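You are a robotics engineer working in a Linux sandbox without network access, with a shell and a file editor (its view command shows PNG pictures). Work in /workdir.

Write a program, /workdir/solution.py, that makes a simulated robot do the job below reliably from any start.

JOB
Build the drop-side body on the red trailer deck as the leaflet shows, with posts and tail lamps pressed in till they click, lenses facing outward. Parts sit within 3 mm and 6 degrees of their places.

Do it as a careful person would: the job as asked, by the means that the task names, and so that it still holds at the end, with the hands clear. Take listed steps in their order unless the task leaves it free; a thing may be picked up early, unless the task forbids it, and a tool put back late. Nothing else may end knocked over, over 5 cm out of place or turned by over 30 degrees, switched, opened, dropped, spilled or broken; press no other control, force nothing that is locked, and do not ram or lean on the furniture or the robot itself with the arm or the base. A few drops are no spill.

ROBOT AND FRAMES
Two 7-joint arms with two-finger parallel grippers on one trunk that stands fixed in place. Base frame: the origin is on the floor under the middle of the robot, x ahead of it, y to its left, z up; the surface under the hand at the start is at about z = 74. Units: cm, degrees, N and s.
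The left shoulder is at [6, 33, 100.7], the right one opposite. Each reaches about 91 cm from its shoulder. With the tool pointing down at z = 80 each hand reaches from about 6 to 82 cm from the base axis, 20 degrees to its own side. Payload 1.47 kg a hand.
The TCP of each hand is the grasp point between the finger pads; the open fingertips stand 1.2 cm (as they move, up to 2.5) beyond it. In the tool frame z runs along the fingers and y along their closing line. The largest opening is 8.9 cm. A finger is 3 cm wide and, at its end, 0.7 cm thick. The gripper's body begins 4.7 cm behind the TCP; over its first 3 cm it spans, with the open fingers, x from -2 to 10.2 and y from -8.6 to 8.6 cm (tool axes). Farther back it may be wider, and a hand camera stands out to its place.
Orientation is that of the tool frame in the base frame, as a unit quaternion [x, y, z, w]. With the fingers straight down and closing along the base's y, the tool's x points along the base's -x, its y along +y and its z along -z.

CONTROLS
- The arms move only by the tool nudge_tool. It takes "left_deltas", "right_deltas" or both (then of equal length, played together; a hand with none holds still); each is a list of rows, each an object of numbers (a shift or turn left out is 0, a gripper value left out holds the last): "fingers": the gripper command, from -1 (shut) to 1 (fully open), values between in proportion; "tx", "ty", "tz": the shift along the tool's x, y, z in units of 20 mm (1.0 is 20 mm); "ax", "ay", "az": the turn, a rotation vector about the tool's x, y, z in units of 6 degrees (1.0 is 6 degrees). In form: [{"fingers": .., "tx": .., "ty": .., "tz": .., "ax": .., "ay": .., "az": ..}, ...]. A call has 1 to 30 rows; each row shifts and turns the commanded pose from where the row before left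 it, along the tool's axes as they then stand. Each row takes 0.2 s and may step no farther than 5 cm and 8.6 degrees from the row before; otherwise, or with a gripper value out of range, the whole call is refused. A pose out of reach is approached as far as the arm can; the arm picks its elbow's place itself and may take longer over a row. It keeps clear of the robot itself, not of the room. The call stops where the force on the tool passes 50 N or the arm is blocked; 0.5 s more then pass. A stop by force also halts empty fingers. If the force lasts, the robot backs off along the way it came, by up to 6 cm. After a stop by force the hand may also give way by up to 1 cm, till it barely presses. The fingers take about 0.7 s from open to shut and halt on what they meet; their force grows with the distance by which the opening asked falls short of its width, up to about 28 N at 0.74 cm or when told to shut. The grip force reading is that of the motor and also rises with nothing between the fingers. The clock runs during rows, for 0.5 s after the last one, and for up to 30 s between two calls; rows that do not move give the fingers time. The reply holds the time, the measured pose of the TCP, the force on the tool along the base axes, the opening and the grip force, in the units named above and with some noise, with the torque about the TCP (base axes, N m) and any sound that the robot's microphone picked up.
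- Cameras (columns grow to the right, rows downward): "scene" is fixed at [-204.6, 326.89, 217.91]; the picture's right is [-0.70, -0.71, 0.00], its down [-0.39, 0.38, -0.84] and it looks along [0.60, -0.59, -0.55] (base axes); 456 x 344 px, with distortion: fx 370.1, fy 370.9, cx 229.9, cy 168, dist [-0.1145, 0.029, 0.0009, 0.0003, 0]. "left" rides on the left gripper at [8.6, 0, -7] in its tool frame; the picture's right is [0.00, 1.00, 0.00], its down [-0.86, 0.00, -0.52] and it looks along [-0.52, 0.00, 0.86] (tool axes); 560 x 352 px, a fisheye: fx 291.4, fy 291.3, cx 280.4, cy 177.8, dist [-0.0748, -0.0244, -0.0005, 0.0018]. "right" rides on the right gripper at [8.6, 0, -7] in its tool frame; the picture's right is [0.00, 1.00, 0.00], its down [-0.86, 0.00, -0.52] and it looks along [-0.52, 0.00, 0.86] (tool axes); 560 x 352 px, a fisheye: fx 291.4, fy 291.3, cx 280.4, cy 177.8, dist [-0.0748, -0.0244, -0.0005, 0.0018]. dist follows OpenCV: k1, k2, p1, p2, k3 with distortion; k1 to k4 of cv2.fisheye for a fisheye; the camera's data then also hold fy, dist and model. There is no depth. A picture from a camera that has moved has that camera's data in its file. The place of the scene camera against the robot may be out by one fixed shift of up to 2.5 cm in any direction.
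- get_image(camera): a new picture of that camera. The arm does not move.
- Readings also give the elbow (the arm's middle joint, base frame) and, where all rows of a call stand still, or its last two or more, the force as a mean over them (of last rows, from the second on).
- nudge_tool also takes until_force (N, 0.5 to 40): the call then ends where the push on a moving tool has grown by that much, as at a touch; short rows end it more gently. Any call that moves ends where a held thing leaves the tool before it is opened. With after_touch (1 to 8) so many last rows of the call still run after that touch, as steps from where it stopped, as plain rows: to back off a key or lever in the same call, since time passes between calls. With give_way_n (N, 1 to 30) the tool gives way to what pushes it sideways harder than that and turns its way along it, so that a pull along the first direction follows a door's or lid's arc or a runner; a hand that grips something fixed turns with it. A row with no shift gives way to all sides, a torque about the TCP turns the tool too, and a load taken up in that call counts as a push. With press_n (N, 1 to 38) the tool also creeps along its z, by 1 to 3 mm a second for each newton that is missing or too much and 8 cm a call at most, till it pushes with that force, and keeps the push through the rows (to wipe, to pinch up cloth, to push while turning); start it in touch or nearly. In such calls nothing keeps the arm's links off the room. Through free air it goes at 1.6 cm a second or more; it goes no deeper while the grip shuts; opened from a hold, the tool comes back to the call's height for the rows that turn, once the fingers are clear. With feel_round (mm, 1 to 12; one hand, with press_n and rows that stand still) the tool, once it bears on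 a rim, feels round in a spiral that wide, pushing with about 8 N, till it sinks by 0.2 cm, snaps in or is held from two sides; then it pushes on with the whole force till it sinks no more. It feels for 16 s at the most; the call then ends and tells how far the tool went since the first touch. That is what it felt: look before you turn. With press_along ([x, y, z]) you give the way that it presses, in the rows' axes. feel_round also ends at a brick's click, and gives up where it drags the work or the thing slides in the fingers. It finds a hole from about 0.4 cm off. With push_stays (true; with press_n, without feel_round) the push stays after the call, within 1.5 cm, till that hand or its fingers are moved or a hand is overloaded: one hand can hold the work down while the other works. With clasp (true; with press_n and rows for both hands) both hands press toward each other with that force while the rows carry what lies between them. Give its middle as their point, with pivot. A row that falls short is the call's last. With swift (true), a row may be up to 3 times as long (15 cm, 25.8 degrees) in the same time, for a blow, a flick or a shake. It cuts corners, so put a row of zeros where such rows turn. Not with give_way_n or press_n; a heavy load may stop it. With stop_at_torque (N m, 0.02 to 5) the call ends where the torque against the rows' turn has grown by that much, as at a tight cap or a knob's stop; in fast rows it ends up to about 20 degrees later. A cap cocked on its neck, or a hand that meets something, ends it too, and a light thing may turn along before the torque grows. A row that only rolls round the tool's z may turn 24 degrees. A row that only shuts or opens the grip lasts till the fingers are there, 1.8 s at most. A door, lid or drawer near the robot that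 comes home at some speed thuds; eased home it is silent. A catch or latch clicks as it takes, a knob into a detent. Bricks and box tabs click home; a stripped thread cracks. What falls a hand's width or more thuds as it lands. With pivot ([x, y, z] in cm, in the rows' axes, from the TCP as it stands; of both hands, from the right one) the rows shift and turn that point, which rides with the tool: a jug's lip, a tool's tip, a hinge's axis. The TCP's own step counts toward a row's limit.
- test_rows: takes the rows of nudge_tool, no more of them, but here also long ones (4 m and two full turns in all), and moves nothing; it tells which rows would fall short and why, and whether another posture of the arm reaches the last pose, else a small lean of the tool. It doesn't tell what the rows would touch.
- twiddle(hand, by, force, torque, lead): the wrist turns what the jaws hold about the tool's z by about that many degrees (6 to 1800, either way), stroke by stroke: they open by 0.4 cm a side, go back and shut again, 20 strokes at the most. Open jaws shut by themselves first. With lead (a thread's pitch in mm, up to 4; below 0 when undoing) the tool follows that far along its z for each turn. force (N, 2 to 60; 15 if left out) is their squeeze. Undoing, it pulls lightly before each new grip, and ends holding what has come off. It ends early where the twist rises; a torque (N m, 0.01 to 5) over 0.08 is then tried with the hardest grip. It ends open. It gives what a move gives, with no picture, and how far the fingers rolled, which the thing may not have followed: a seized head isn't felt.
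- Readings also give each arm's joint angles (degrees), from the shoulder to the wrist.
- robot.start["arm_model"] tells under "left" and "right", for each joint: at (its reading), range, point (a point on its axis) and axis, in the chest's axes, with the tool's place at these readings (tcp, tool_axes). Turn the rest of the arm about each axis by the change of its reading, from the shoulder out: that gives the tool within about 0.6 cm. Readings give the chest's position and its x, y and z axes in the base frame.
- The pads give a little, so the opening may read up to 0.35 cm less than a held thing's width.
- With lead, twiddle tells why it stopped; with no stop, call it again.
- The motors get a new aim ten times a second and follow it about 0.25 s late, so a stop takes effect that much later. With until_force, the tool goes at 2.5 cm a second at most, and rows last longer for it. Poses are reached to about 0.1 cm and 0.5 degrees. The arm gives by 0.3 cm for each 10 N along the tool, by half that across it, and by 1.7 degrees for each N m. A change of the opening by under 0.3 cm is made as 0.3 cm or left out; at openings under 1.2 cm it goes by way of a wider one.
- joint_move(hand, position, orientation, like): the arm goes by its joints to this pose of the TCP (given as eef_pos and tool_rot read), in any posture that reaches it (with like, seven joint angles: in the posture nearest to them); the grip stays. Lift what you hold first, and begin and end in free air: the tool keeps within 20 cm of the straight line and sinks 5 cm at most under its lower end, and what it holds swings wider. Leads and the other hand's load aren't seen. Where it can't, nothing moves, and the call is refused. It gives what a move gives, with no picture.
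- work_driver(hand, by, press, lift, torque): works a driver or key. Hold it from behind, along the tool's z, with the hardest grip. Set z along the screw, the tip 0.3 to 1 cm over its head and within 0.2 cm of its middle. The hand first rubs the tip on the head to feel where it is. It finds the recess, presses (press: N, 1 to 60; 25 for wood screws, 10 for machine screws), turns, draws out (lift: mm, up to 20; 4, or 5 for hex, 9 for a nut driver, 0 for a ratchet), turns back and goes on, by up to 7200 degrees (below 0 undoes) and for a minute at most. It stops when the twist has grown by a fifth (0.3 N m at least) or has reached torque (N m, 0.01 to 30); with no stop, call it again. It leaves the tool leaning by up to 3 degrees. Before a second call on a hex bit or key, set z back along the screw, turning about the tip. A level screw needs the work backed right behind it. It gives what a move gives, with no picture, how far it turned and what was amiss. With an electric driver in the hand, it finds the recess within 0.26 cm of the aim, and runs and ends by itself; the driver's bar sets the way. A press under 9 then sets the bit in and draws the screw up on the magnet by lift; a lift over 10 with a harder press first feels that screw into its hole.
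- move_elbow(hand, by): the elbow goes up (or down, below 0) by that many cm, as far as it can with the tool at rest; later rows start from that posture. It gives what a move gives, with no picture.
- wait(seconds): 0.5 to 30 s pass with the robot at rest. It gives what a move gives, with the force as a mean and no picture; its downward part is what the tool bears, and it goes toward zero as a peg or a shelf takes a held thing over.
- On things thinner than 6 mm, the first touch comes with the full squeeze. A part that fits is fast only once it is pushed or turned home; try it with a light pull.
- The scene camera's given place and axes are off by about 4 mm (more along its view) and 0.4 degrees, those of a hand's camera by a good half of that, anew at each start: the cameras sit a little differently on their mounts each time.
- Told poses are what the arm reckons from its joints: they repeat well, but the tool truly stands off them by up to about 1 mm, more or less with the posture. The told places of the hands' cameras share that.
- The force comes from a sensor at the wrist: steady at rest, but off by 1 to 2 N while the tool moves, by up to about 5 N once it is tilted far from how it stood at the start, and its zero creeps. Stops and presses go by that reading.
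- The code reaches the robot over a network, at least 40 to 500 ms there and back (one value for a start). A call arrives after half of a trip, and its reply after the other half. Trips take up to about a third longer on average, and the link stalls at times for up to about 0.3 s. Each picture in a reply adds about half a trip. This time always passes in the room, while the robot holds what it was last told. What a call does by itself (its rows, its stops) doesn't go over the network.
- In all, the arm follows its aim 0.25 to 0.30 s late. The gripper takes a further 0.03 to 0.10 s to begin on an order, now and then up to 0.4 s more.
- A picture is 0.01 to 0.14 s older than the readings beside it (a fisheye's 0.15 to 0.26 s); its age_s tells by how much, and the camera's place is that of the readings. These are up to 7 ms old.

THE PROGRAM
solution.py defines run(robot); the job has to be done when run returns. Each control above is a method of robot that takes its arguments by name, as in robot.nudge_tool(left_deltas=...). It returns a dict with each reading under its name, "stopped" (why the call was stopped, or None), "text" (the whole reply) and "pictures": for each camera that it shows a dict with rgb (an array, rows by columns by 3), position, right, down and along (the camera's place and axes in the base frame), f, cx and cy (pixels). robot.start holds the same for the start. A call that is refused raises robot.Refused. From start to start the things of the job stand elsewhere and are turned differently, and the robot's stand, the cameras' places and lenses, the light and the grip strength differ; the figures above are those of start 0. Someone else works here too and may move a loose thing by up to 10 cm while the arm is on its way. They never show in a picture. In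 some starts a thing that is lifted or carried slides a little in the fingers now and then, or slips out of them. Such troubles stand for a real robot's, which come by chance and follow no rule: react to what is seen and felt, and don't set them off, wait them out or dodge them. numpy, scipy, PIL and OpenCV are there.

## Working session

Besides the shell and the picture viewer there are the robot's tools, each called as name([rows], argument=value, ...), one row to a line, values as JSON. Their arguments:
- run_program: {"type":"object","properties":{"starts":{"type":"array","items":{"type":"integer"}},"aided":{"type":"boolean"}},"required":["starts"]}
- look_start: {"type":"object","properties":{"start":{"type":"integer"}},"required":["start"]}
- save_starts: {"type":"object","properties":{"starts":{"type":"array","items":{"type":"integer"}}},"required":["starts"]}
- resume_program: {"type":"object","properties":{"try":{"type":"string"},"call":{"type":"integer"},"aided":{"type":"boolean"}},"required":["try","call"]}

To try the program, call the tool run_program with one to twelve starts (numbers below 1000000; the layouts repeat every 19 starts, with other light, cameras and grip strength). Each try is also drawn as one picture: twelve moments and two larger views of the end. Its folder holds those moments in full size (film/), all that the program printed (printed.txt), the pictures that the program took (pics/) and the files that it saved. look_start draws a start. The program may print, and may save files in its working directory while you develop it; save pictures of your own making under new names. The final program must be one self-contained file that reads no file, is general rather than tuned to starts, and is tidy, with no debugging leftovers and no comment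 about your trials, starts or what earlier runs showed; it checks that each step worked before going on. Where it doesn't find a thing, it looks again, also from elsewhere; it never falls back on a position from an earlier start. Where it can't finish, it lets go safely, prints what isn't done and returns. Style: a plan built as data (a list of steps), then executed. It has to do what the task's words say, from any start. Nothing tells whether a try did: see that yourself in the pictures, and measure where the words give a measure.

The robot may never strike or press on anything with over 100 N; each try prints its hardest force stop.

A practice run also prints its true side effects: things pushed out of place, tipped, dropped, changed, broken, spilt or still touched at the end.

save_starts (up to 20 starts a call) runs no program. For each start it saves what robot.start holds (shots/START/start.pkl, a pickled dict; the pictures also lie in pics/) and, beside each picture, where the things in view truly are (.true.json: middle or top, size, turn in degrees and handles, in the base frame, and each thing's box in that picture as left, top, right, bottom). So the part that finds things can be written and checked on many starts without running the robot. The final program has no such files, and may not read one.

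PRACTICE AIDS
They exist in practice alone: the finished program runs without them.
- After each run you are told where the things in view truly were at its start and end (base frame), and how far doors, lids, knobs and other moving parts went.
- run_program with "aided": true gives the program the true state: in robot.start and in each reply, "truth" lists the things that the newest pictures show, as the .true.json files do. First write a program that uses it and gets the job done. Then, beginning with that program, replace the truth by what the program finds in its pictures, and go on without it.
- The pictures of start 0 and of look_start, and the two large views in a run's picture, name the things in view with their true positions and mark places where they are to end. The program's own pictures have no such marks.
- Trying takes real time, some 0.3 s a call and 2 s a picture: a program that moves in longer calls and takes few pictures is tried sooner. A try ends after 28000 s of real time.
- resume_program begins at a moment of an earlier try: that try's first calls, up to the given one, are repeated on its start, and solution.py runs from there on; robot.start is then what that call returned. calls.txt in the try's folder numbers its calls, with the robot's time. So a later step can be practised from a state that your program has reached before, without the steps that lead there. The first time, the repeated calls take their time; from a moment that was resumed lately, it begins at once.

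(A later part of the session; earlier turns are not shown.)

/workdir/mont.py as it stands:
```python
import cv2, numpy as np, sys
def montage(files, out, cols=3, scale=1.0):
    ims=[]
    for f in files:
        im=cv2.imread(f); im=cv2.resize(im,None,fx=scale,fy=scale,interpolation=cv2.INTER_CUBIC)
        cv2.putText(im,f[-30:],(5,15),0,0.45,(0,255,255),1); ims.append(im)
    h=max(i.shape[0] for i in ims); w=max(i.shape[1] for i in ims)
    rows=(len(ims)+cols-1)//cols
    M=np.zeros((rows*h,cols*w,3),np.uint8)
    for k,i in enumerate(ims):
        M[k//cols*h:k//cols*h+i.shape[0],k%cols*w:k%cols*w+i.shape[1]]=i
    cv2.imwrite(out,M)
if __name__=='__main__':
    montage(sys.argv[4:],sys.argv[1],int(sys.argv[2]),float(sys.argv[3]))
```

View /workdir/v/b.png

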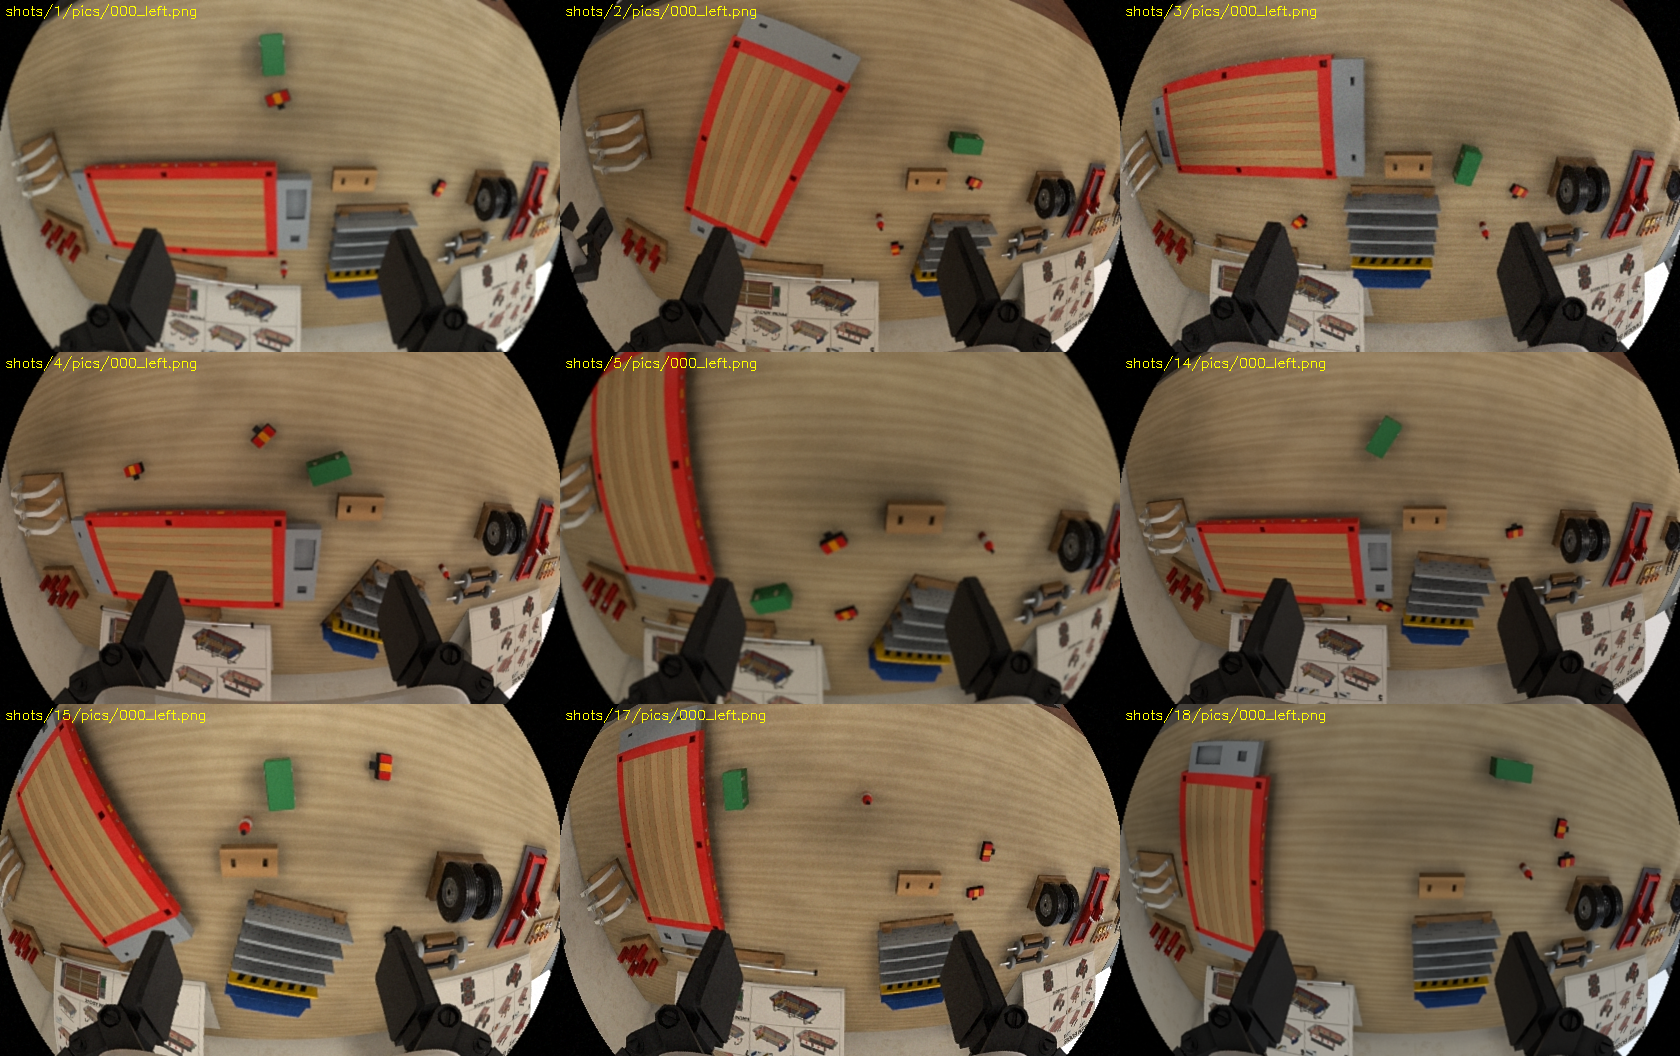

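```bash
cd /workdir; ls runs runs/*; python3 mont.py v/b.png 1 2 runs/002_start3/pics/000_right.png runs/002_start3/pics/000_left.png
```

```text
runs:
002_start3

runs/002_start3:
pics
```

View /workdir/v/b.png

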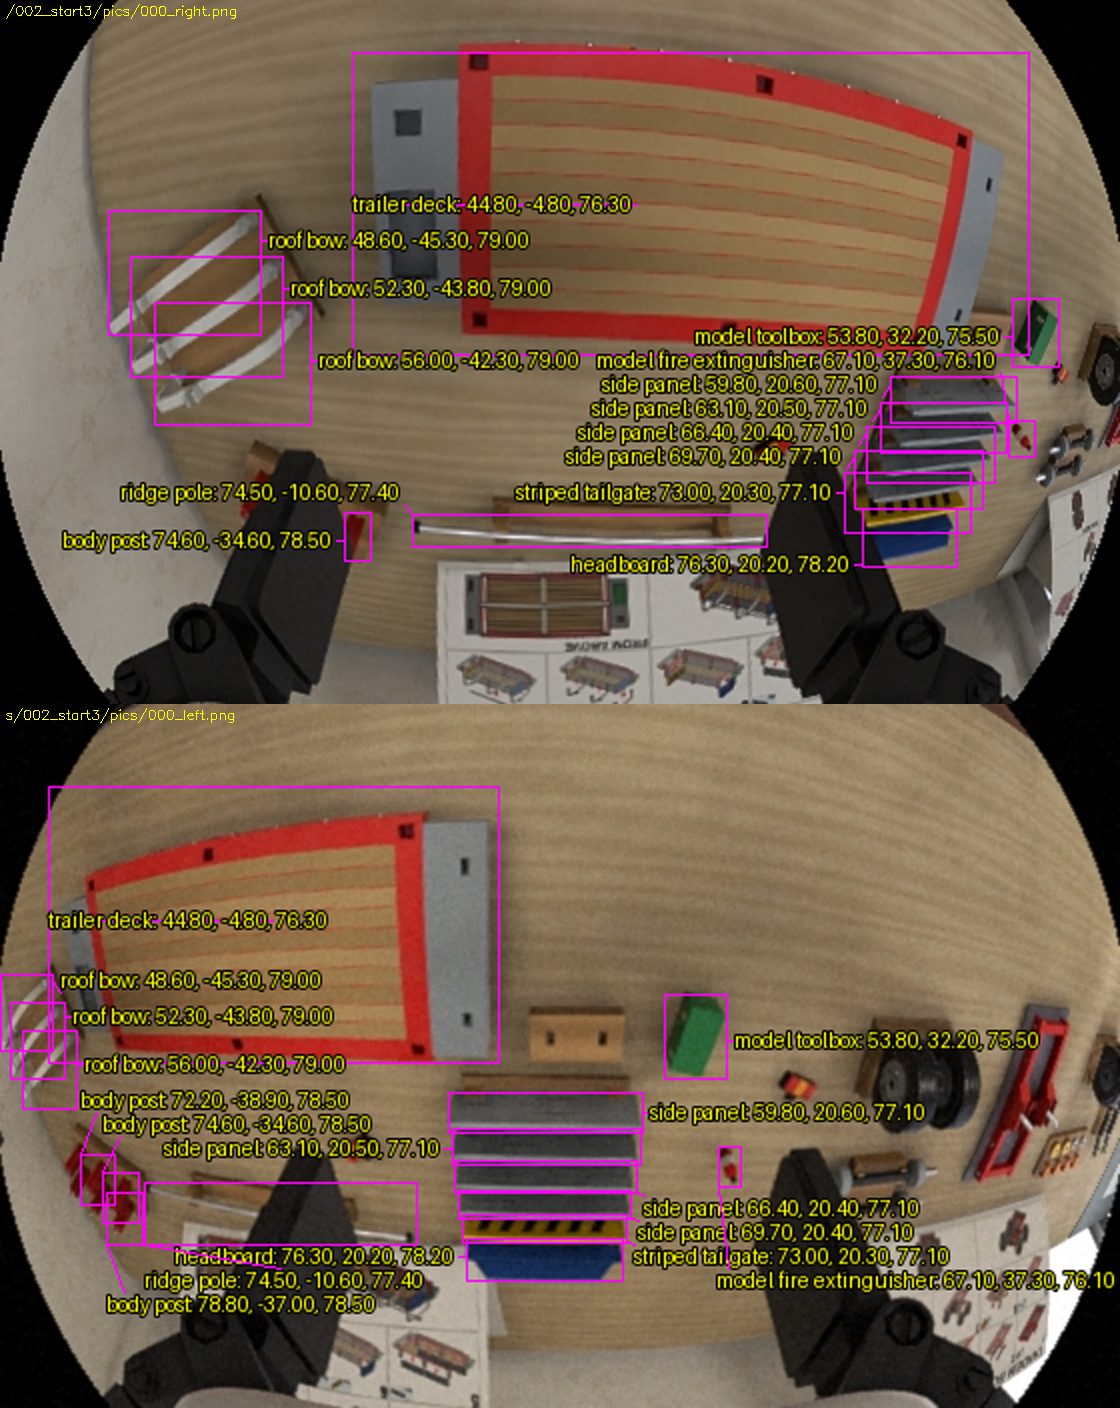

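```bash
cd /workdir; mkdir -p dev; cat > dev/base0.py <<'E'
import numpy as np, cv2, pickle, os, time
from scipy.spatial.transform import Rotation as Rot
DOWN=np.diag([-1.,1.,-1.])
def Rz(d): return Rot.from_euler('z',d,degrees=True).as_matrix()
def Ry(d): return Rot.from_euler('y',d,degrees=True).as_matrix()
def Rx(d): return Rot.from_euler('x',d,degrees=True).as_matrix()
class Bot:
    def __init__(s,robot):
        s.r=robot; s.last=robot.start; s.n=0; s.log=[]
    def pose(s,h):
        return np.array(s.last[h+'_eef_pos']),Rot.from_quat(s.last[h+'_tool_rot']).as_matrix()
    def rows(s,p0,R0,p1,R1,step=4.5,astep=8.0):
        rv=Rot.from_matrix(R0.T@R1).as_rotvec()
        n=max(1,int(np.ceil(max(np.linalg.norm(p1-p0)/step,np.degrees(np.linalg.norm(rv))/astep))))
        out=[]
        for i in range(n):
            Ri=R0@Rot.from_rotvec(rv*i/n).as_matrix()
            t=Ri.T@(p1-p0)/n/2; a=np.degrees(rv)/n/6
            out.append(dict(tx=t[0],ty=t[1],tz=t[2],ax=a[0],ay=a[1],az=a[2]))
        return [{k:float(v) for k,v in r.items()} for r in out]
    def move(s,h,p,R,step=4.5,fingers=None,**kw):
        p0,R0=s.pose(h); rows=s.rows(p0,R0,np.array(p,float),R,step)
        if fingers is not None: rows[0]['fingers']=fingers
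        for i in range(0,len(rows),30):
            s.last=s.r.nudge_tool(**{h+'_deltas':rows[i:i+30]},**kw)
        p2,R2=s.pose(h)
        print('move',h,np.round(p,2),'err',np.round(p2-p,2),'%.2f'%np.degrees(Rot.from_matrix(R2.T@R).magnitude()),s.last['stopped'],s.last['clock'],list(s.last.get('pictures',{})), s.last[h+'_joint angles'])
        return s.last
    def snap(s,h,name):
        r=s.r.get_image(camera=h)
        pic=r['pictures'][h]
        pickle.dump(dict(pic=pic,truth=r.get('truth'),state={k:v for k,v in r.items() if k not in('pictures','truth')},last={k:v for k,v in s.last.items() if k not in('pictures','truth')}),open(f'snap_{name}.pkl','wb'))
        return pic
CAM=np.array([8.6,0,-7.])
E
cat > dev/ex1.py <<'E'
def run(robot):
    print(os.getcwd(), os.listdir('.'), os.path.exists('/workdir/dev'))
    b=Bot(robot)
    h='right'
    b.move('left',[40,40,108],DOWN)
    print(b.last['text'])
    def cam_at(h,c,pitch,yaw=0):
        R=Rz(yaw)@Ry(-pitch)@DOWN
        b.move(h,np.array(c)-R@CAM,R)
    cam_at(h,[52,-11,103],35); b.snap(h,'a')
    k=0
    for z,x in ((108,66),(96,62)):
      for y in (-21,-11,-1):
        cam_at(h,[x,y,z],25); b.snap(h,f'l{k}'); k+=1
    print(b.last['text'])
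E
cat dev/base0.py dev/ex1.py > solution.py
```

```text
(no output)
```

run_program(starts=[3], aided=true)

```text
start 3: the program ran to its end; ended at 18 s after 15 calls; force stops 0; side effects: none; picture: runs/003_start3/film.png
truly, at the start (base frame, cm): trailer deck middle [44.8, -4.8, 76.3], turned 88.0 degrees; side panel middle [59.8, 20.6, 77.1], turned -91.0 degrees; side panel middle [63.1, 20.5, 77.1], turned -91.0 degrees; side panel middle [66.4, 20.4, 77.1], turned -91.0 degrees; side panel middle [69.7, 20.4, 77.1], turned -91.0 degrees; striped tailgate middle [73.0, 20.3, 77.1], turned -91.0 degrees; headboard middle [76.3, 20.2, 78.2], turned -91.0 degrees; roof bow middle [48.6, -45.3, 79.0], turned -69.0 degrees; roof bow middle [52.3, -43.8, 79.0], turned -69.0 degrees; roof bow middle [56.0, -42.3, 79.0], turned -69.0 degrees; ridge pole middle [74.5, -10.6, 77.4], turned -94.0 degrees; model toolbox middle [53.8, 32.2, 75.5], turned -103.0 degrees; model fire extinguisher middle [67.1, 37.3, 76.1], turned -157.0 degrees; body post middle [74.6, -34.6, 78.5], turned -119.0 degrees; body post middle [78.8, -37.0, 78.5], turned -119.0 degrees; body post middle [72.2, -38.9, 78.5], turned -119.0 degrees
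truly, at the end (base frame, cm): trailer deck middle [44.8, -4.8, 76.3], turned 88.0 degrees; side panel middle [59.8, 20.6, 77.1], turned -91.0 degrees; side panel middle [63.1, 20.5, 77.1], turned -91.0 degrees; side panel middle [66.4, 20.4, 77.1], turned -91.0 degrees; side panel middle [69.7, 20.4, 77.1], turned -91.0 degrees; striped tailgate middle [73.0, 20.3, 77.1], turned -91.0 degrees; headboard middle [76.3, 20.2, 78.2], turned -91.0 degrees; roof bow middle [48.6, -45.3, 79.0], turned -69.0 degrees; roof bow middle [52.3, -43.8, 79.0], turned -69.0 degrees; roof bow middle [56.0, -42.3, 79.0], turned -69.0 degrees; ridge pole middle [74.5, -10.6, 77.4], turned -94.0 degrees; model toolbox middle [53.8, 32.2, 75.5], turned -103.0 degrees; model fire extinguisher middle [67.1, 37.3, 76.1], turned -157.0 degrees; body post middle [74.6, -34.6, 78.5], turned -119.0 degrees; body post middle [78.8, -37.0, 78.5], turned -119.0 degrees; body post middle [72.2, -38.9, 78.5], turned -119.0 degrees
rue
move left [ 40  40 108] err [0.02 0.03 0.03] 0.47 None 1.6 [] [59.3, -45.7, -46.6, 120.5, -31.1, 93.8, -159.7]
clock: 1.6
left_eef_pos: [40.02, 40.03, 108.03]
left_tool_rot: [0.001, 1.0, -0.004, 0.0]
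left_wrist_force: [0.2, 0.0, -0.1]
left_wrist_torque: [-0.01, 0.02, -0.01]
left_width: 8.88
left_grip_force: 0.1
left_joint angles: [59.3, -45.7, -46.6, 120.5, -31.1, 93.8, -159.7]
left_elbow: [-0.19, 50.81, 123.7]
right_eef_pos: [43.56, -15.63, 103.99]
right_tool_rot: [0.0, 1.0, 0.0, 0.0]
right_wrist_force: [0.3, 0.0, -0.1]
right_wrist_torque: [0.0, 0.04, 0.0]
right_width: 8.88
right_grip_force: 0.1
right_joint angles: [66.0, -16.1, -36.3, 118.1, -9.7, 75.2, -146.7]
right_elbow: [7.2, -38.0, 130.0]
left joints allow a turn about the tool's z of: [60.0, -360.0]
chest position: [0.01, -0.03, 100.71]
chest axes: [[1.0, 0.0001, -0.0001], [-0.0001, 1.0, 0.0001], [0.0001, -0.0001, 1.0]]
move right [ 63.06 -11.   102.2 ] err [0.04 0.   0.07] 0.33 None 3.3 [] [60.4, 7.4, -38.0, 113.7, -18.1, 29.6, -142.7]
move right [ 76.75 -21.   105.29] err [-0.05  0.15 -0.  ] 0.21 None 5.9 [] [27.5, 32.4, -24.5, 70.2, 10.9, 54.9, -175.1]
move right [ 76.75 -11.   105.29] err [ 0.03 -0.23  0.08] 0.32 None 8.2 [] [31.9, 39.6, -22.4, 57.9, 7.9, 60.2, -165.2]
move right [ 76.75  -1.   105.29] err [-0.12 -2.07  0.05] 0.12 None 10.7 [] [30.3, 58.4, -19.5, 23.3, 7.0, 76.4, -157.1]
move right [ 72.75 -21.    93.29] err [ 0.07  0.13 -0.12] 0.17 None 13.7 [] [25.8, 27.6, -16.9, 96.3, 4.4, 32.6, -170.9]
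move right [ 72.75 -11.    93.29] err [-0.04  0.11  0.05] 0.24 None 15.4 [] [32.9, 32.6, -16.1, 87.9, 0.1, 36.9, -159.1]
move right [72.75 -1.   93.29] err [ 0.13 -0.3  -0.05] 0.23 None 17.8 [] [39.6, 42.2, -17.3, 72.3, -0.5, 44.7, -151.0]
clock: 17.8
left_eef_pos: [40.0, 40.02, 108.04]
left_tool_rot: [0.001, 1.0, -0.002, 0.0]
left_wrist_force: [0.2, 0.1, 0.0]
left_wrist_torque: [0.0, 0.02, -0.02]
left_width: 8.88
left_grip_force: 0.1
left_joint angles: [59.2, -45.6, -46.5, 120.6, -31.2, 93.8, -159.6]
left_elbow: [-0.1, 50.81, 123.82]
right_eef_pos: [72.88, -1.3, 93.24]
right_tool_rot: [0.0, 0.976, -0.002, 0.216]
right_wrist_force: [0.4, 0.3, 0.5]
right_wrist_torque: [-0.03, 0.08, -0.01]
right_width: 8.88
right_grip_force: 0.0
right_joint angles: [39.6, 42.2, -17.3, 72.3, -0.5, 44.7, -151.0]
right_elbow: [25.0, -19.3, 119.09]
right joints allow a turn about the tool's z of: [350.0, -30.0]
chest position: [0.0, -0.02, 100.71]
chest axes: [[1.0, 0.0, 0.0], [0.0, 1.0, 0.0], [0.0, 0.0, 1.0]]
```

```bash
cd /workdir; ls runs/003_start3 runs/003_start3/*/; head -3 runs/003_start3/printed.txt; cat runs/003_start3/calls.txt; cat > dev/und.py <<'E'
import cv2,numpy as np,pickle
def proj(pic,P):
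    P=np.asarray(P,float); d=P-pic['position']
    x=d@pic['right'];y=d@pic['down'];z=d@pic['along']
    r=np.hypot(x,y)+1e-12; th=np.arctan2(r,z); k=pic['dist']
    td=th*(1+k[0]*th**2+k[1]*th**4+k[2]*th**6+k[3]*th**8)
    return np.stack([pic['cx']+pic['f']*td*x/r,pic['cy']+pic['fy']*td*y/r],-1)
def rays(pic,uv):
    uv=np.asarray(uv,float); a=(uv[...,0]-pic['cx'])/pic['f']; b=(uv[...,1]-pic['cy'])/pic['fy']
    td=np.hypot(a,b)+1e-12; th=td.copy(); k=pic['dist']
    for _ in range(12):
        th=th-(th*(1+k[0]*th**2+k[1]*th**4+k[2]*th**6+k[3]*th**8)-td)/(1+3*k[0]*th**2+5*k[1]*th**4+7*k[2]*th**6+9*k[3]*th**8)
    s=np.sin(th)/td
    return (a*s)[...,None]*pic['right']+(b*s)[...,None]*pic['down']+np.cos(th)[...,None]*pic['along']
def plane(pic,o,u,v,ur,vr,ppc):
    a=np.arange(ur[0],ur[1],1/ppc); b=np.arange(vr[0],vr[1],1/ppc)
    P=np.asarray(o,float)+a[None,:,None]*np.asarray(u,float)+b[:,None,None]*np.asarray(v,float)
    m=proj(pic,P).astype(np.float32)
    return cv2.remap(pic['rgb'],m[...,0],m[...,1],cv2.INTER_CUBIC)
def load(f): return pickle.load(open(f,'rb'))
def save(f,rgb): cv2.imwrite(f,np.ascontiguousarray(rgb[...,::-1]))
E
python3 - <<'E'
import sys; sys.path.insert(0,'dev')
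from und import *
d=load('runs/003_start3/snap_a.pkl')
print(d['truth'])
save('v/a.png',cv2.resize(d['pic']['rgb'][::-1,::-1],None,fx=3,fy=3,interpolation=cv2.INTER_CUBIC))
E
```

```text
runs/003_start3:
calls.txt
film
film.png
pics
printed.txt
snap_a.pkl
snap_l0.pkl
snap_l1.pkl
snap_l2.pkl
snap_l3.pkl
snap_l4.pkl
snap_l5.pkl
solution.py

runs/003_start3/film/:
00_0s.png
01_0s.png
02_6s.png
03_6s.png
04_6s.png
05_6s.png
06_14s.png
07_14s.png
08_14s.png
09_14s.png
10_18s.png
11_18s.png

runs/003_start3/pics/:
000_left.json
000_left.png
000_right.json
000_right.png
000_scene.json
000_scene.png
003_right.json
003_right.png
006_right.json
006_right.png
008_right.json
008_right.png
010_right.json
010_right.png
013_right.json
013_right.png
015_right.json
015_right.png
017_right.json
017_right.png
/workdir/runs/003_start3 ['.link', 'solution.py', 'printed.txt', 'pics'] True
move left [ 40  40 108] err [0.02 0.03 0.03] 0.47 None 1.6 [] [59.3, -45.7, -46.6, 120.5, -31.1, 93.8, -159.7]
clock: 1.6
1 1.6 s nudge_tool
2 3.3 s nudge_tool
3 3.5 s get_image
4 5.9 s nudge_tool
5 6.1 s get_image
6 8.2 s nudge_tool
7 8.4 s get_image
8 10.7 s nudge_tool
9 10.9 s get_image
10 13.7 s nudge_tool
11 13.9 s get_image
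12 15.4 s nudge_tool
13 15.6 s get_image
14 17.8 s nudge_tool
15 18.0 s get_image
[{'name': 'trailer deck', 'centre': [44.8, -4.8, 76.3], 'size': [43.4, 18.2, 4.6], 'yaw': 88.0, 'tilt': 0, 'foot_top_z': [74.0, 78.6]}, {'name': 'side panel', 'centre': [59.8, 20.6, 77.1], 'size': [15.1, 0.6, 4.6], 'yaw': -91.0, 'tilt': 0, 'foot_top_z': [74.8, 79.4]}, {'name': 'side panel', 'centre': [63.1, 20.5, 77.1], 'size': [15.1, 0.6, 4.6], 'yaw': -91.0, 'tilt': 0, 'foot_top_z': [74.8, 79.4]}, {'name': 'side panel', 'centre': [66.4, 20.4, 77.1], 'size': [15.1, 0.6, 4.6], 'yaw': -91.0, 'tilt': 0, 'foot_top_z': [74.8, 79.4]}, {'name': 'side panel', 'centre': [69.7, 20.4, 77.1], 'size': [15.1, 0.6, 4.6], 'yaw': -91.0, 'tilt': 0, 'foot_top_z': [74.8, 79.4]}, {'name': 'striped tailgate', 'centre': [73.0, 20.3, 77.1], 'size': [15.1, 0.6, 4.6], 'yaw': -91.0, 'tilt': 0, 'foot_top_z': [74.8, 79.4]}, {'name': 'headboard', 'centre': [76.3, 20.2, 78.2], 'size': [15.1, 0.6, 6.8], 'yaw': -91.0, 'tilt': 0, 'foot_top_z': [74.8, 81.6]}, {'name': 'roof bow', 'centre': [48.6, -45.3, 79.0], 'size': [17.4, 1.4, 8.0], 'yaw': -69.0, 'tilt': 0, 'foot_top_z': [75.0, 83.0]}, {'name': 'roof bow', 'centre': [52.3, -43.8, 79.0], 'size': [17.4, 1.4, 8.0], 'yaw': -69.0, 'tilt': 0, 'foot_top_z': [75.0, 83.0]}, {'name': 'roof bow', 'centre': [56.0, -42.3, 79.0], 'size': [17.4, 1.4, 8.0], 'yaw': -69.0, 'tilt': 0, 'foot_top_z': [75.0, 83.0]}, {'name': 'ridge pole', 'centre': [74.5, -10.6, 77.4], 'size': [35.6, 1.2, 1.2], 'yaw': -94.0, 'tilt': 11, 'foot_top_z': [76.7, 78.1]}, {'name': 'model toolbox', 'centre': [53.8, 32.2, 75.5], 'size': [2.9, 5.7, 3.1], 'yaw': -103.0, 'tilt': 0, 'foot_top_z': [74.0, 77.1]}, {'name': 'model fire extinguisher', 'centre': [67.1, 37.3, 76.1], 'size': [1.4, 1.4, 4.3], 'yaw': -157.0, 'tilt':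 0, 'foot_top_z': [74.0, 78.3]}, {'name': 'body post', 'centre': [74.6, -34.6, 78.5], 'size': [1.6, 1.6, 7.6], 'yaw': -119.0, 'tilt': 0, 'foot_top_z': [74.7, 82.3]}, {'name': 'body post', 'centre': [78.8, -37.0, 78.5], 'size': [1.6, 1.6, 7.6], 'yaw': -119.0, 'tilt': 0, 'foot_top_z': [74.7, 82.3]}, {'name': 'body post', 'centre': [72.2, -38.9, 78.5], 'size': [1.6, 1.6, 7.6], 'yaw': -119.0, 'tilt': 0, 'foot_top_z': [74.7, 82.3]}]
```

View /workdir/v/a.png

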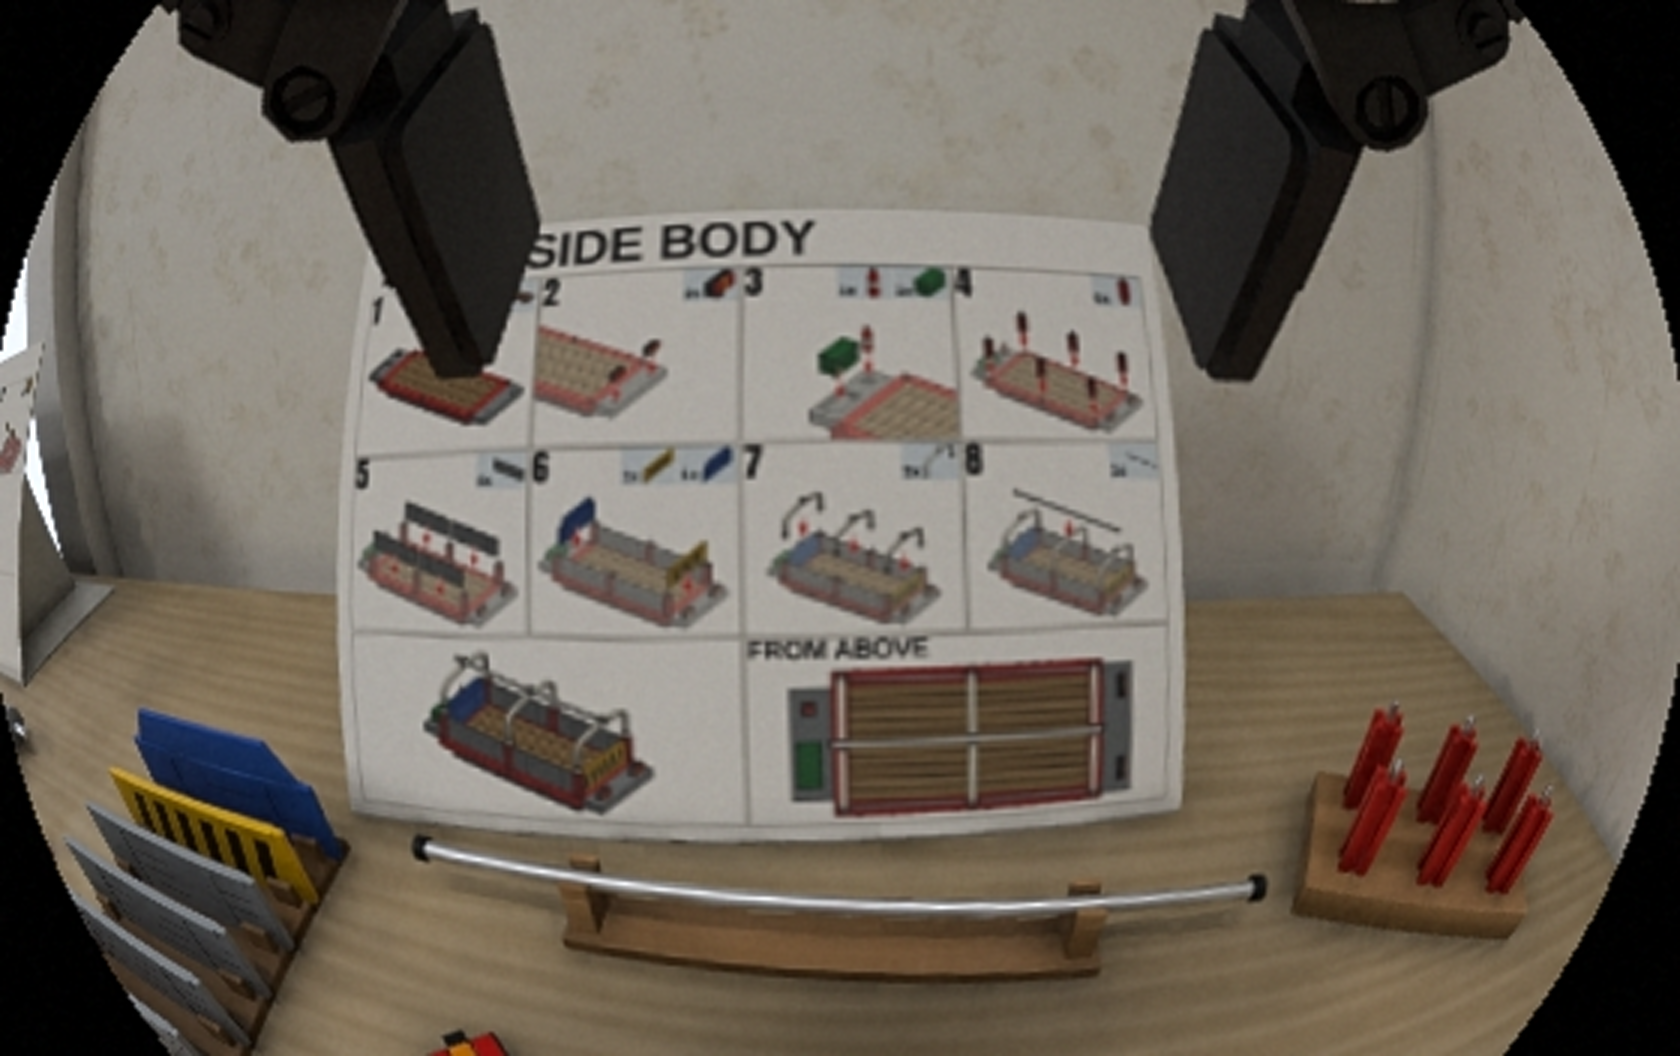

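```bash
cd /workdir; python3 - <<'E'
import sys; sys.path.insert(0,'dev')
from und import *
ims=[cv2.resize(load(f'runs/003_start3/snap_l{k}.pkl')['pic']['rgb'][::-1,::-1],None,fx=1.7,fy=1.7,interpolation=cv2.INTER_CUBIC) for k in (2,0,5,3)]
save('v/a.png',np.vstack([np.hstack(ims[:2]),np.hstack(ims[2:])]))
E
```

```text
(no output)
```

View /workdir/v/a.png

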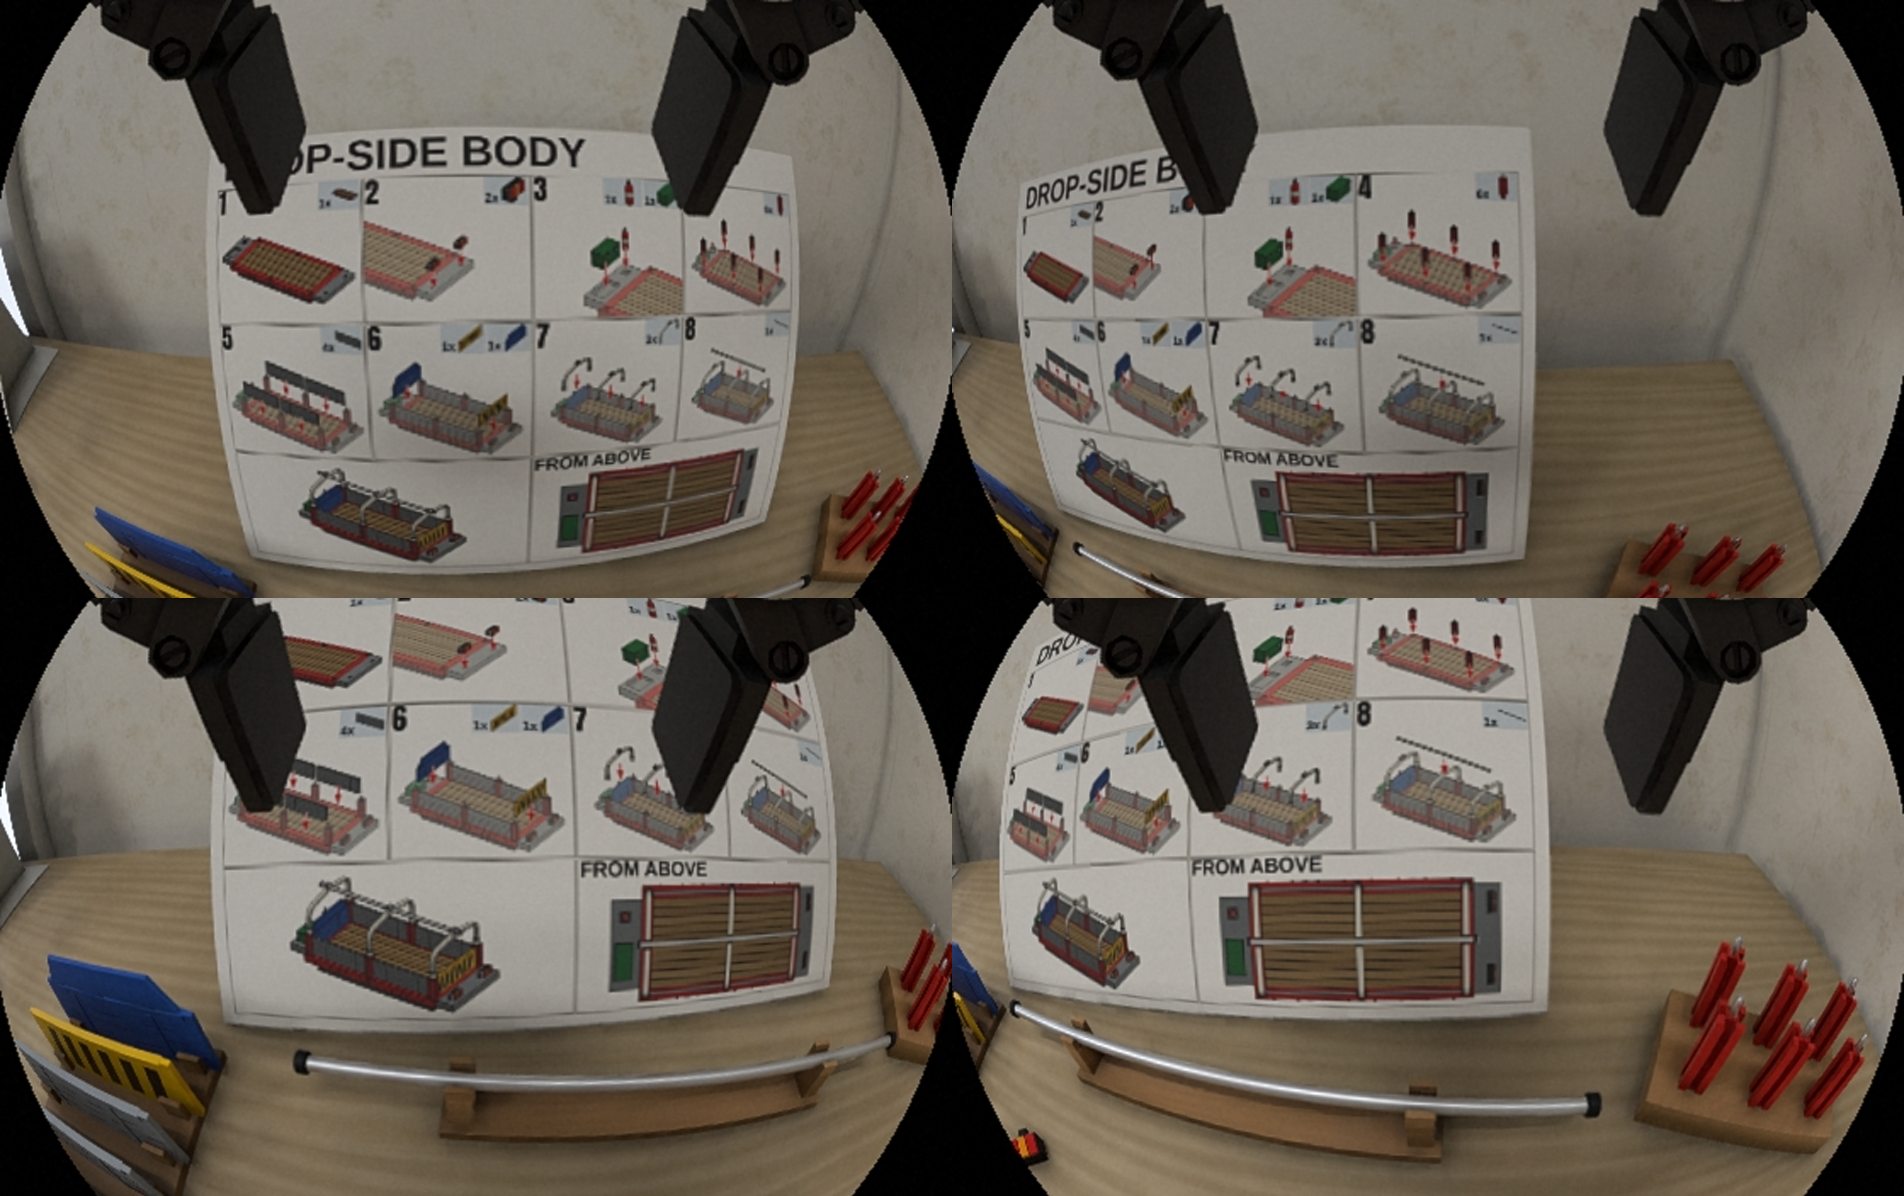

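```bash
cd /workdir; python3 - <<'E'
import sys; sys.path.insert(0,'dev')
from und import *
d=pickle.load(open('shots/3/start.pkl','rb'))
pic=d['pictures']['left']
for uv in [(180,222),(398,190),(288,165)]:
    r=rays(pic,np.array(uv)); print(pic['position']+r*(75-pic['position'][2])/r[2])
E
cat > dev/ex2.py <<'E'
def run(robot):
    b=Bot(robot)
    def look(h,t,dist,pitch,yaw,name,up=0,safe=98):
        R=Rz(yaw)@Ry(-pitch)@DOWN
        al=R@Ry(-31.2+up)@np.array([0,0,1.])
        c=np.array(t)-al*dist
        p=c-R@CAM
        p0,R0=b.pose(h)
        if np.linalg.norm((p-p0)[:2])>3 and min(p[2],p0[2])<safe-1:
            b.move(h,[p0[0],p0[1],max(p0[2],safe)],R0); b.move(h,[p[0],p[1],max(p[2],safe)],R)
        b.move(h,p,R); b.snap(h,name)
    h='left'
    b.move('right',[40,-35,106],DOWN)
    L=[56.5,41.5,75]
    look(h,L,11,0,0,'lampA0',up=10,safe=92)
    look(h,L,11,0,-60,'lampA1',up=10,safe=92)
    look(h,L,11,0,-120,'lampA2',up=10,safe=92)
    look(h,L,11,0,-180+1,'lampA3',up=10,safe=92)
    look(h,L,13,0,-60,'lampA4',up=10,safe=92)
    look(h,[53.8,32.2,76],13,0,-15,'box0',up=10,safe=92)
    look(h,[53.8,32.2,76],13,0,-100,'box1',up=10,safe=92)
    look(h,[67.1,37.3,76.5],13,0,0,'ext0',up=5,safe=92)
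    look(h,[53,21,76],14,0,0,'holder',up=15,safe=92)
    look(h,[68,20.4,78],20,0,0,'pan0',up=10,safe=92)
    look(h,[68,20.4,78],20,0,-90,'pan1',up=10,safe=92)
    look(h,[68,20.4,78],22,-20,-90,'pan2',up=10,safe=92)
    look(h,[68,20.4,78],22,-10,-170,'pan3',up=10,safe=92)
    look(h,[45.5,14,78],16,0,-90,'rear0',up=10,safe=92)
    look(h,[45.5,14,78],16,-20,-90,'rear1',up=10,safe=92)
    look(h,[45.5,14,78],16,20,-90,'rear2',up=0,safe=92)
    b.move(h,[40,40,108],DOWN)
    h='right'
    look(h,[75,-40,80],16,0,0,'post0',up=10,safe=94)
    look(h,[75,-40,80],18,-25,0,'post1',up=10,safe=94)
    look(h,[75,-40,80],16,20,0,'post2',up=0,safe=94)
    look(h,[52.3,-43.8,80],18,0,21,'bow0',up=10,safe=94)
    look(h,[52.3,-43.8,80],20,25,21,'bow1',up=0,safe=94)
    look(h,[52.3,-43.8,80],20,-20,21,'bow2',up=10,safe=94)
    look(h,[52.3,-43.8,80],20,0,111,'bow3',up=10,safe=94)
    look(h,[44,-23,78],16,0,88,'front0',up=10,safe=94)
    look(h,[44,-23,78],16,-20,88,'front1',up=10,safe=94)
    look(h,[44,-23,78],18,20,88,'front2',up=0,safe=94)
    look(h,[36,-5,77],20,25,0,'side0',up=0,safe=94)
    look(h,[45,-5,78],30,-25,0,'top0',up=5,safe=94)
E
cat dev/base0.py dev/ex2.py > solution.py
```

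```text
[66.12703731  2.75859969 75.        ]
[58.94318003 42.17757956 75.        ]
[54.12894714 22.74523939 75.        ]
```

```bash
cd /workdir; sed -i 's/L=\[56.5,41.5,75\]/L=[58.9,42.2,75]/' dev/ex2.py; sed -i "s/,11,0,/,13,0,/; s/look(h,L,13,0,-60,'lampA4',up=10,safe=92)/look(h,L,13,0,45,'lampA4',up=10,safe=92)/" dev/ex2.py; sed -i 's/p=c-R@CAM/p=c-R@CAM; print(name,np.round(p,1))/' dev/ex2.py; python3 - <<'E'
import sys; sys.path.insert(0,'/workdir/dev')
from base0 import *
src=open('/workdir/dev/ex2.py').read()
class B:
    def __init__(s,r): pass
    def pose(s,h): return np.zeros(3),DOWN
    def move(s,*a): pass
    def snap(s,*a): pass
Bot=B
exec(src); run(None)
E
```

```text
lampA0 [62.8 42.2 80.1]
lampA1 [60.8 38.8 80.1]
lampA2 [57.  38.8 80.1]
lampA3 [55.  42.1 80.1]
lampA4 [61.7 45.  80.1]
box0 [57.6 31.2 81.1]
box1 [53.1 28.4 81.1]
ext0 [70.  37.3 81.2]
holder [57.7 21.  82.4]
pan0 [69.4 20.4 89.6]
pan1 [68.  19.  89.6]
pan2 [68.  15.2 90.5]
pan3 [65.1 19.9 91.2]
rear0 [45.5 11.2 85.9]
rear1 [45.5  8.6 84.5]
rear2 [45.5 16.  84.4]
post0 [ 77.8 -40.   87.9]
post1 [ 81. -40.  88.]
post2 [ 73.  -40.   86.4]
bow0 [ 54.3 -43.1  89.8]
bow1 [ 46.8 -45.9  88.4]
bow2 [ 57.2 -41.9  90.5]
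bow3 [ 51.8 -42.5  91.6]
front0 [ 44.1 -20.2  85.9]
front1 [ 44.2 -17.7  84.5]
front2 [ 43.9 -26.6  85.6]
side0 [30.1 -5.  85.4]
top0 [49.2 -5.  98. ]
```

```bash
cd /workdir; cat dev/base0.py dev/ex2.py > solution.py
```

```text
(no output)
```

run_program(starts=[3])

```text
start 3: the program ran to its end; ended at 115 s after 110 calls; force stops 0; side effects: none; picture: runs/004_start3/film.png
truly, at the start (base frame, cm): trailer deck middle [44.8, -4.8, 76.3], turned 88.0 degrees; side panel middle [59.8, 20.6, 77.1], turned -91.0 degrees; side panel middle [63.1, 20.5, 77.1], turned -91.0 degrees; side panel middle [66.4, 20.4, 77.1], turned -91.0 degrees; side panel middle [69.7, 20.4, 77.1], turned -91.0 degrees; striped tailgate middle [73.0, 20.3, 77.1], turned -91.0 degrees; headboard middle [76.3, 20.2, 78.2], turned -91.0 degrees; roof bow middle [48.6, -45.3, 79.0], turned -69.0 degrees; roof bow middle [52.3, -43.8, 79.0], turned -69.0 degrees; roof bow middle [56.0, -42.3, 79.0], turned -69.0 degrees; ridge pole middle [74.5, -10.6, 77.4], turned -94.0 degrees; model toolbox middle [53.8, 32.2, 75.5], turned -103.0 degrees; model fire extinguisher middle [67.1, 37.3, 76.1], turned -157.0 degrees; body post middle [74.6, -34.6, 78.5], turned -119.0 degrees; body post middle [78.8, -37.0, 78.5], turned -119.0 degrees; body post middle [72.2, -38.9, 78.5], turned -119.0 degrees
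truly, at the end (base frame, cm): trailer deck middle [44.8, -4.8, 76.3], turned 88.0 degrees; side panel middle [59.8, 20.6, 77.1], turned -91.0 degrees; side panel middle [63.1, 20.5, 77.1], turned -91.0 degrees; side panel middle [66.4, 20.4, 77.1], turned -91.0 degrees; side panel middle [69.7, 20.4, 77.1], turned -91.0 degrees; striped tailgate middle [73.0, 20.3, 77.1], turned -91.0 degrees; headboard middle [76.3, 20.2, 78.2], turned -91.0 degrees; roof bow middle [48.6, -45.3, 79.0], turned -69.0 degrees; roof bow middle [52.3, -43.8, 79.0], turned -69.0 degrees; roof bow middle [56.0, -42.3, 79.0], turned -69.0 degrees; ridge pole middle [74.5, -10.6, 77.4], turned -94.0 degrees; model toolbox middle [53.8, 32.2, 75.5], turned -103.0 degrees; model fire extinguisher middle [67.1, 37.3, 76.1], turned -157.0 degrees; body post middle [72.2, -38.9, 78.5], turned -119.0 degrees; body post middle [69.9, -43.1, 78.5], turned -119.0 degrees; body post middle [74.1, -45.4, 78.5], turned -119.0 degrees
5  0.  ] 0.11 None 97.7 [] [123.2, -68.8, -81.7, 92.7, -69.6, 96.2, -174.5]
move right [ 44.1  -20.19  94.  ] err [ 16.91 -11.73   0.26] 50.46 stopped in row 2 (right hand): the arm was blocked; the commanded pose is now the measured one 98.7 [] [122.5, -73.2, -77.2, 96.1, -73.1, 99.8, -175.6]
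move right [ 44.1  -20.19  85.92] err [ 16.64 -11.31   8.54] 49.24 stopped in row 2 (right hand): the arm was blocked; the commanded pose is now the measured one 99.7 [] [122.9, -75.1, -75.3, 96.8, -74.7, 101.5, -175.7]
front1 [ 44.2 -17.7  84.5]
move right [ 60.74 -31.5   94.46] err [ 0.01 -0.03 -0.02] 0.11 None 100.9 [] [122.9, -75.1, -75.3, 96.8, -74.8, 101.5, -175.6]
move right [ 44.19 -17.65  94.  ] err [ 16.46 -13.74   0.63] 52.39 stopped in row 2 (right hand): the arm was blocked (forearm on something outside); the commanded pose is now the measured one 101.8 [] [123.2, -76.2, -74.2, 97.0, -75.7, 102.7, -175.8]
move right [ 44.19 -17.65  84.48] err [ 15.96 -12.2    9.88] 50.46 stopped in row 2 (right hand): the arm was blocked; the commanded pose is now the measured one 103.7 [] [125.8, -80.3, -71.1, 98.0, -79.6, 106.9, -174.6]
front2 [ 43.9 -26.6  85.6]
move right [ 60.15 -29.85  94.36] err [0.   0.01 0.  ] 0.11 None 104.9 [] [125.7, -80.3, -71.1, 98.0, -79.6, 106.9, -174.6]
move right [ 43.88 -26.55  94.  ] err [15.57 -1.61  0.3 ] 48.70 stopped in row 2 (right hand): the arm was blocked; the commanded pose is now the measured one 106.7 [] [127.9, -85.1, -67.3, 99.7, -83.0, 110.6, -173.9]
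move right [ 43.88 -26.55  85.64] err [14.28 -1.48  7.76] 44.94 stopped in row 2 (right hand): the arm was blocked; the commanded pose is now the measured one 107.9 [] [129.7, -97.2, -59.1, 104.2, -91.2, 119.0, -175.3]
side0 [30.1 -5.  85.4]
move right [ 58.16 -28.03  94.  ] err [ 0.07 -0.07 -0.06] 0.15 None 109.1 [] [130.0, -96.4, -58.8, 103.6, -90.6, 119.2, -175.2]
move right [30.13 -5.   94.  ] err [ 26.63 -21.42  -0.15] 49.15 stopped in row 2 (right hand): the arm was blocked; the commanded pose is now the measured one 111.0 [] [132.4, -101.5, -55.0, 107.7, -94.1, 123.4, -170.4]
move right [30.13 -5.   85.42] err [ 25.12 -19.96   8.02] 46.51 stopped in row 2 (right hand): the arm was blocked (upper arm on something outside); the commanded pose is now the measured one 112.2 [] [130.2, -100.8, -57.3, 112.2, -91.9, 120.3, -164.8]
top0 [49.2 -5.  98. ]
move right [49.21 -5.   98.01] err [ 0.06 -0.02  0.06] 0.37 None 114.6 [] [168.1, -84.6, -62.4, 70.3, -66.9, 128.0, -105.9]
```

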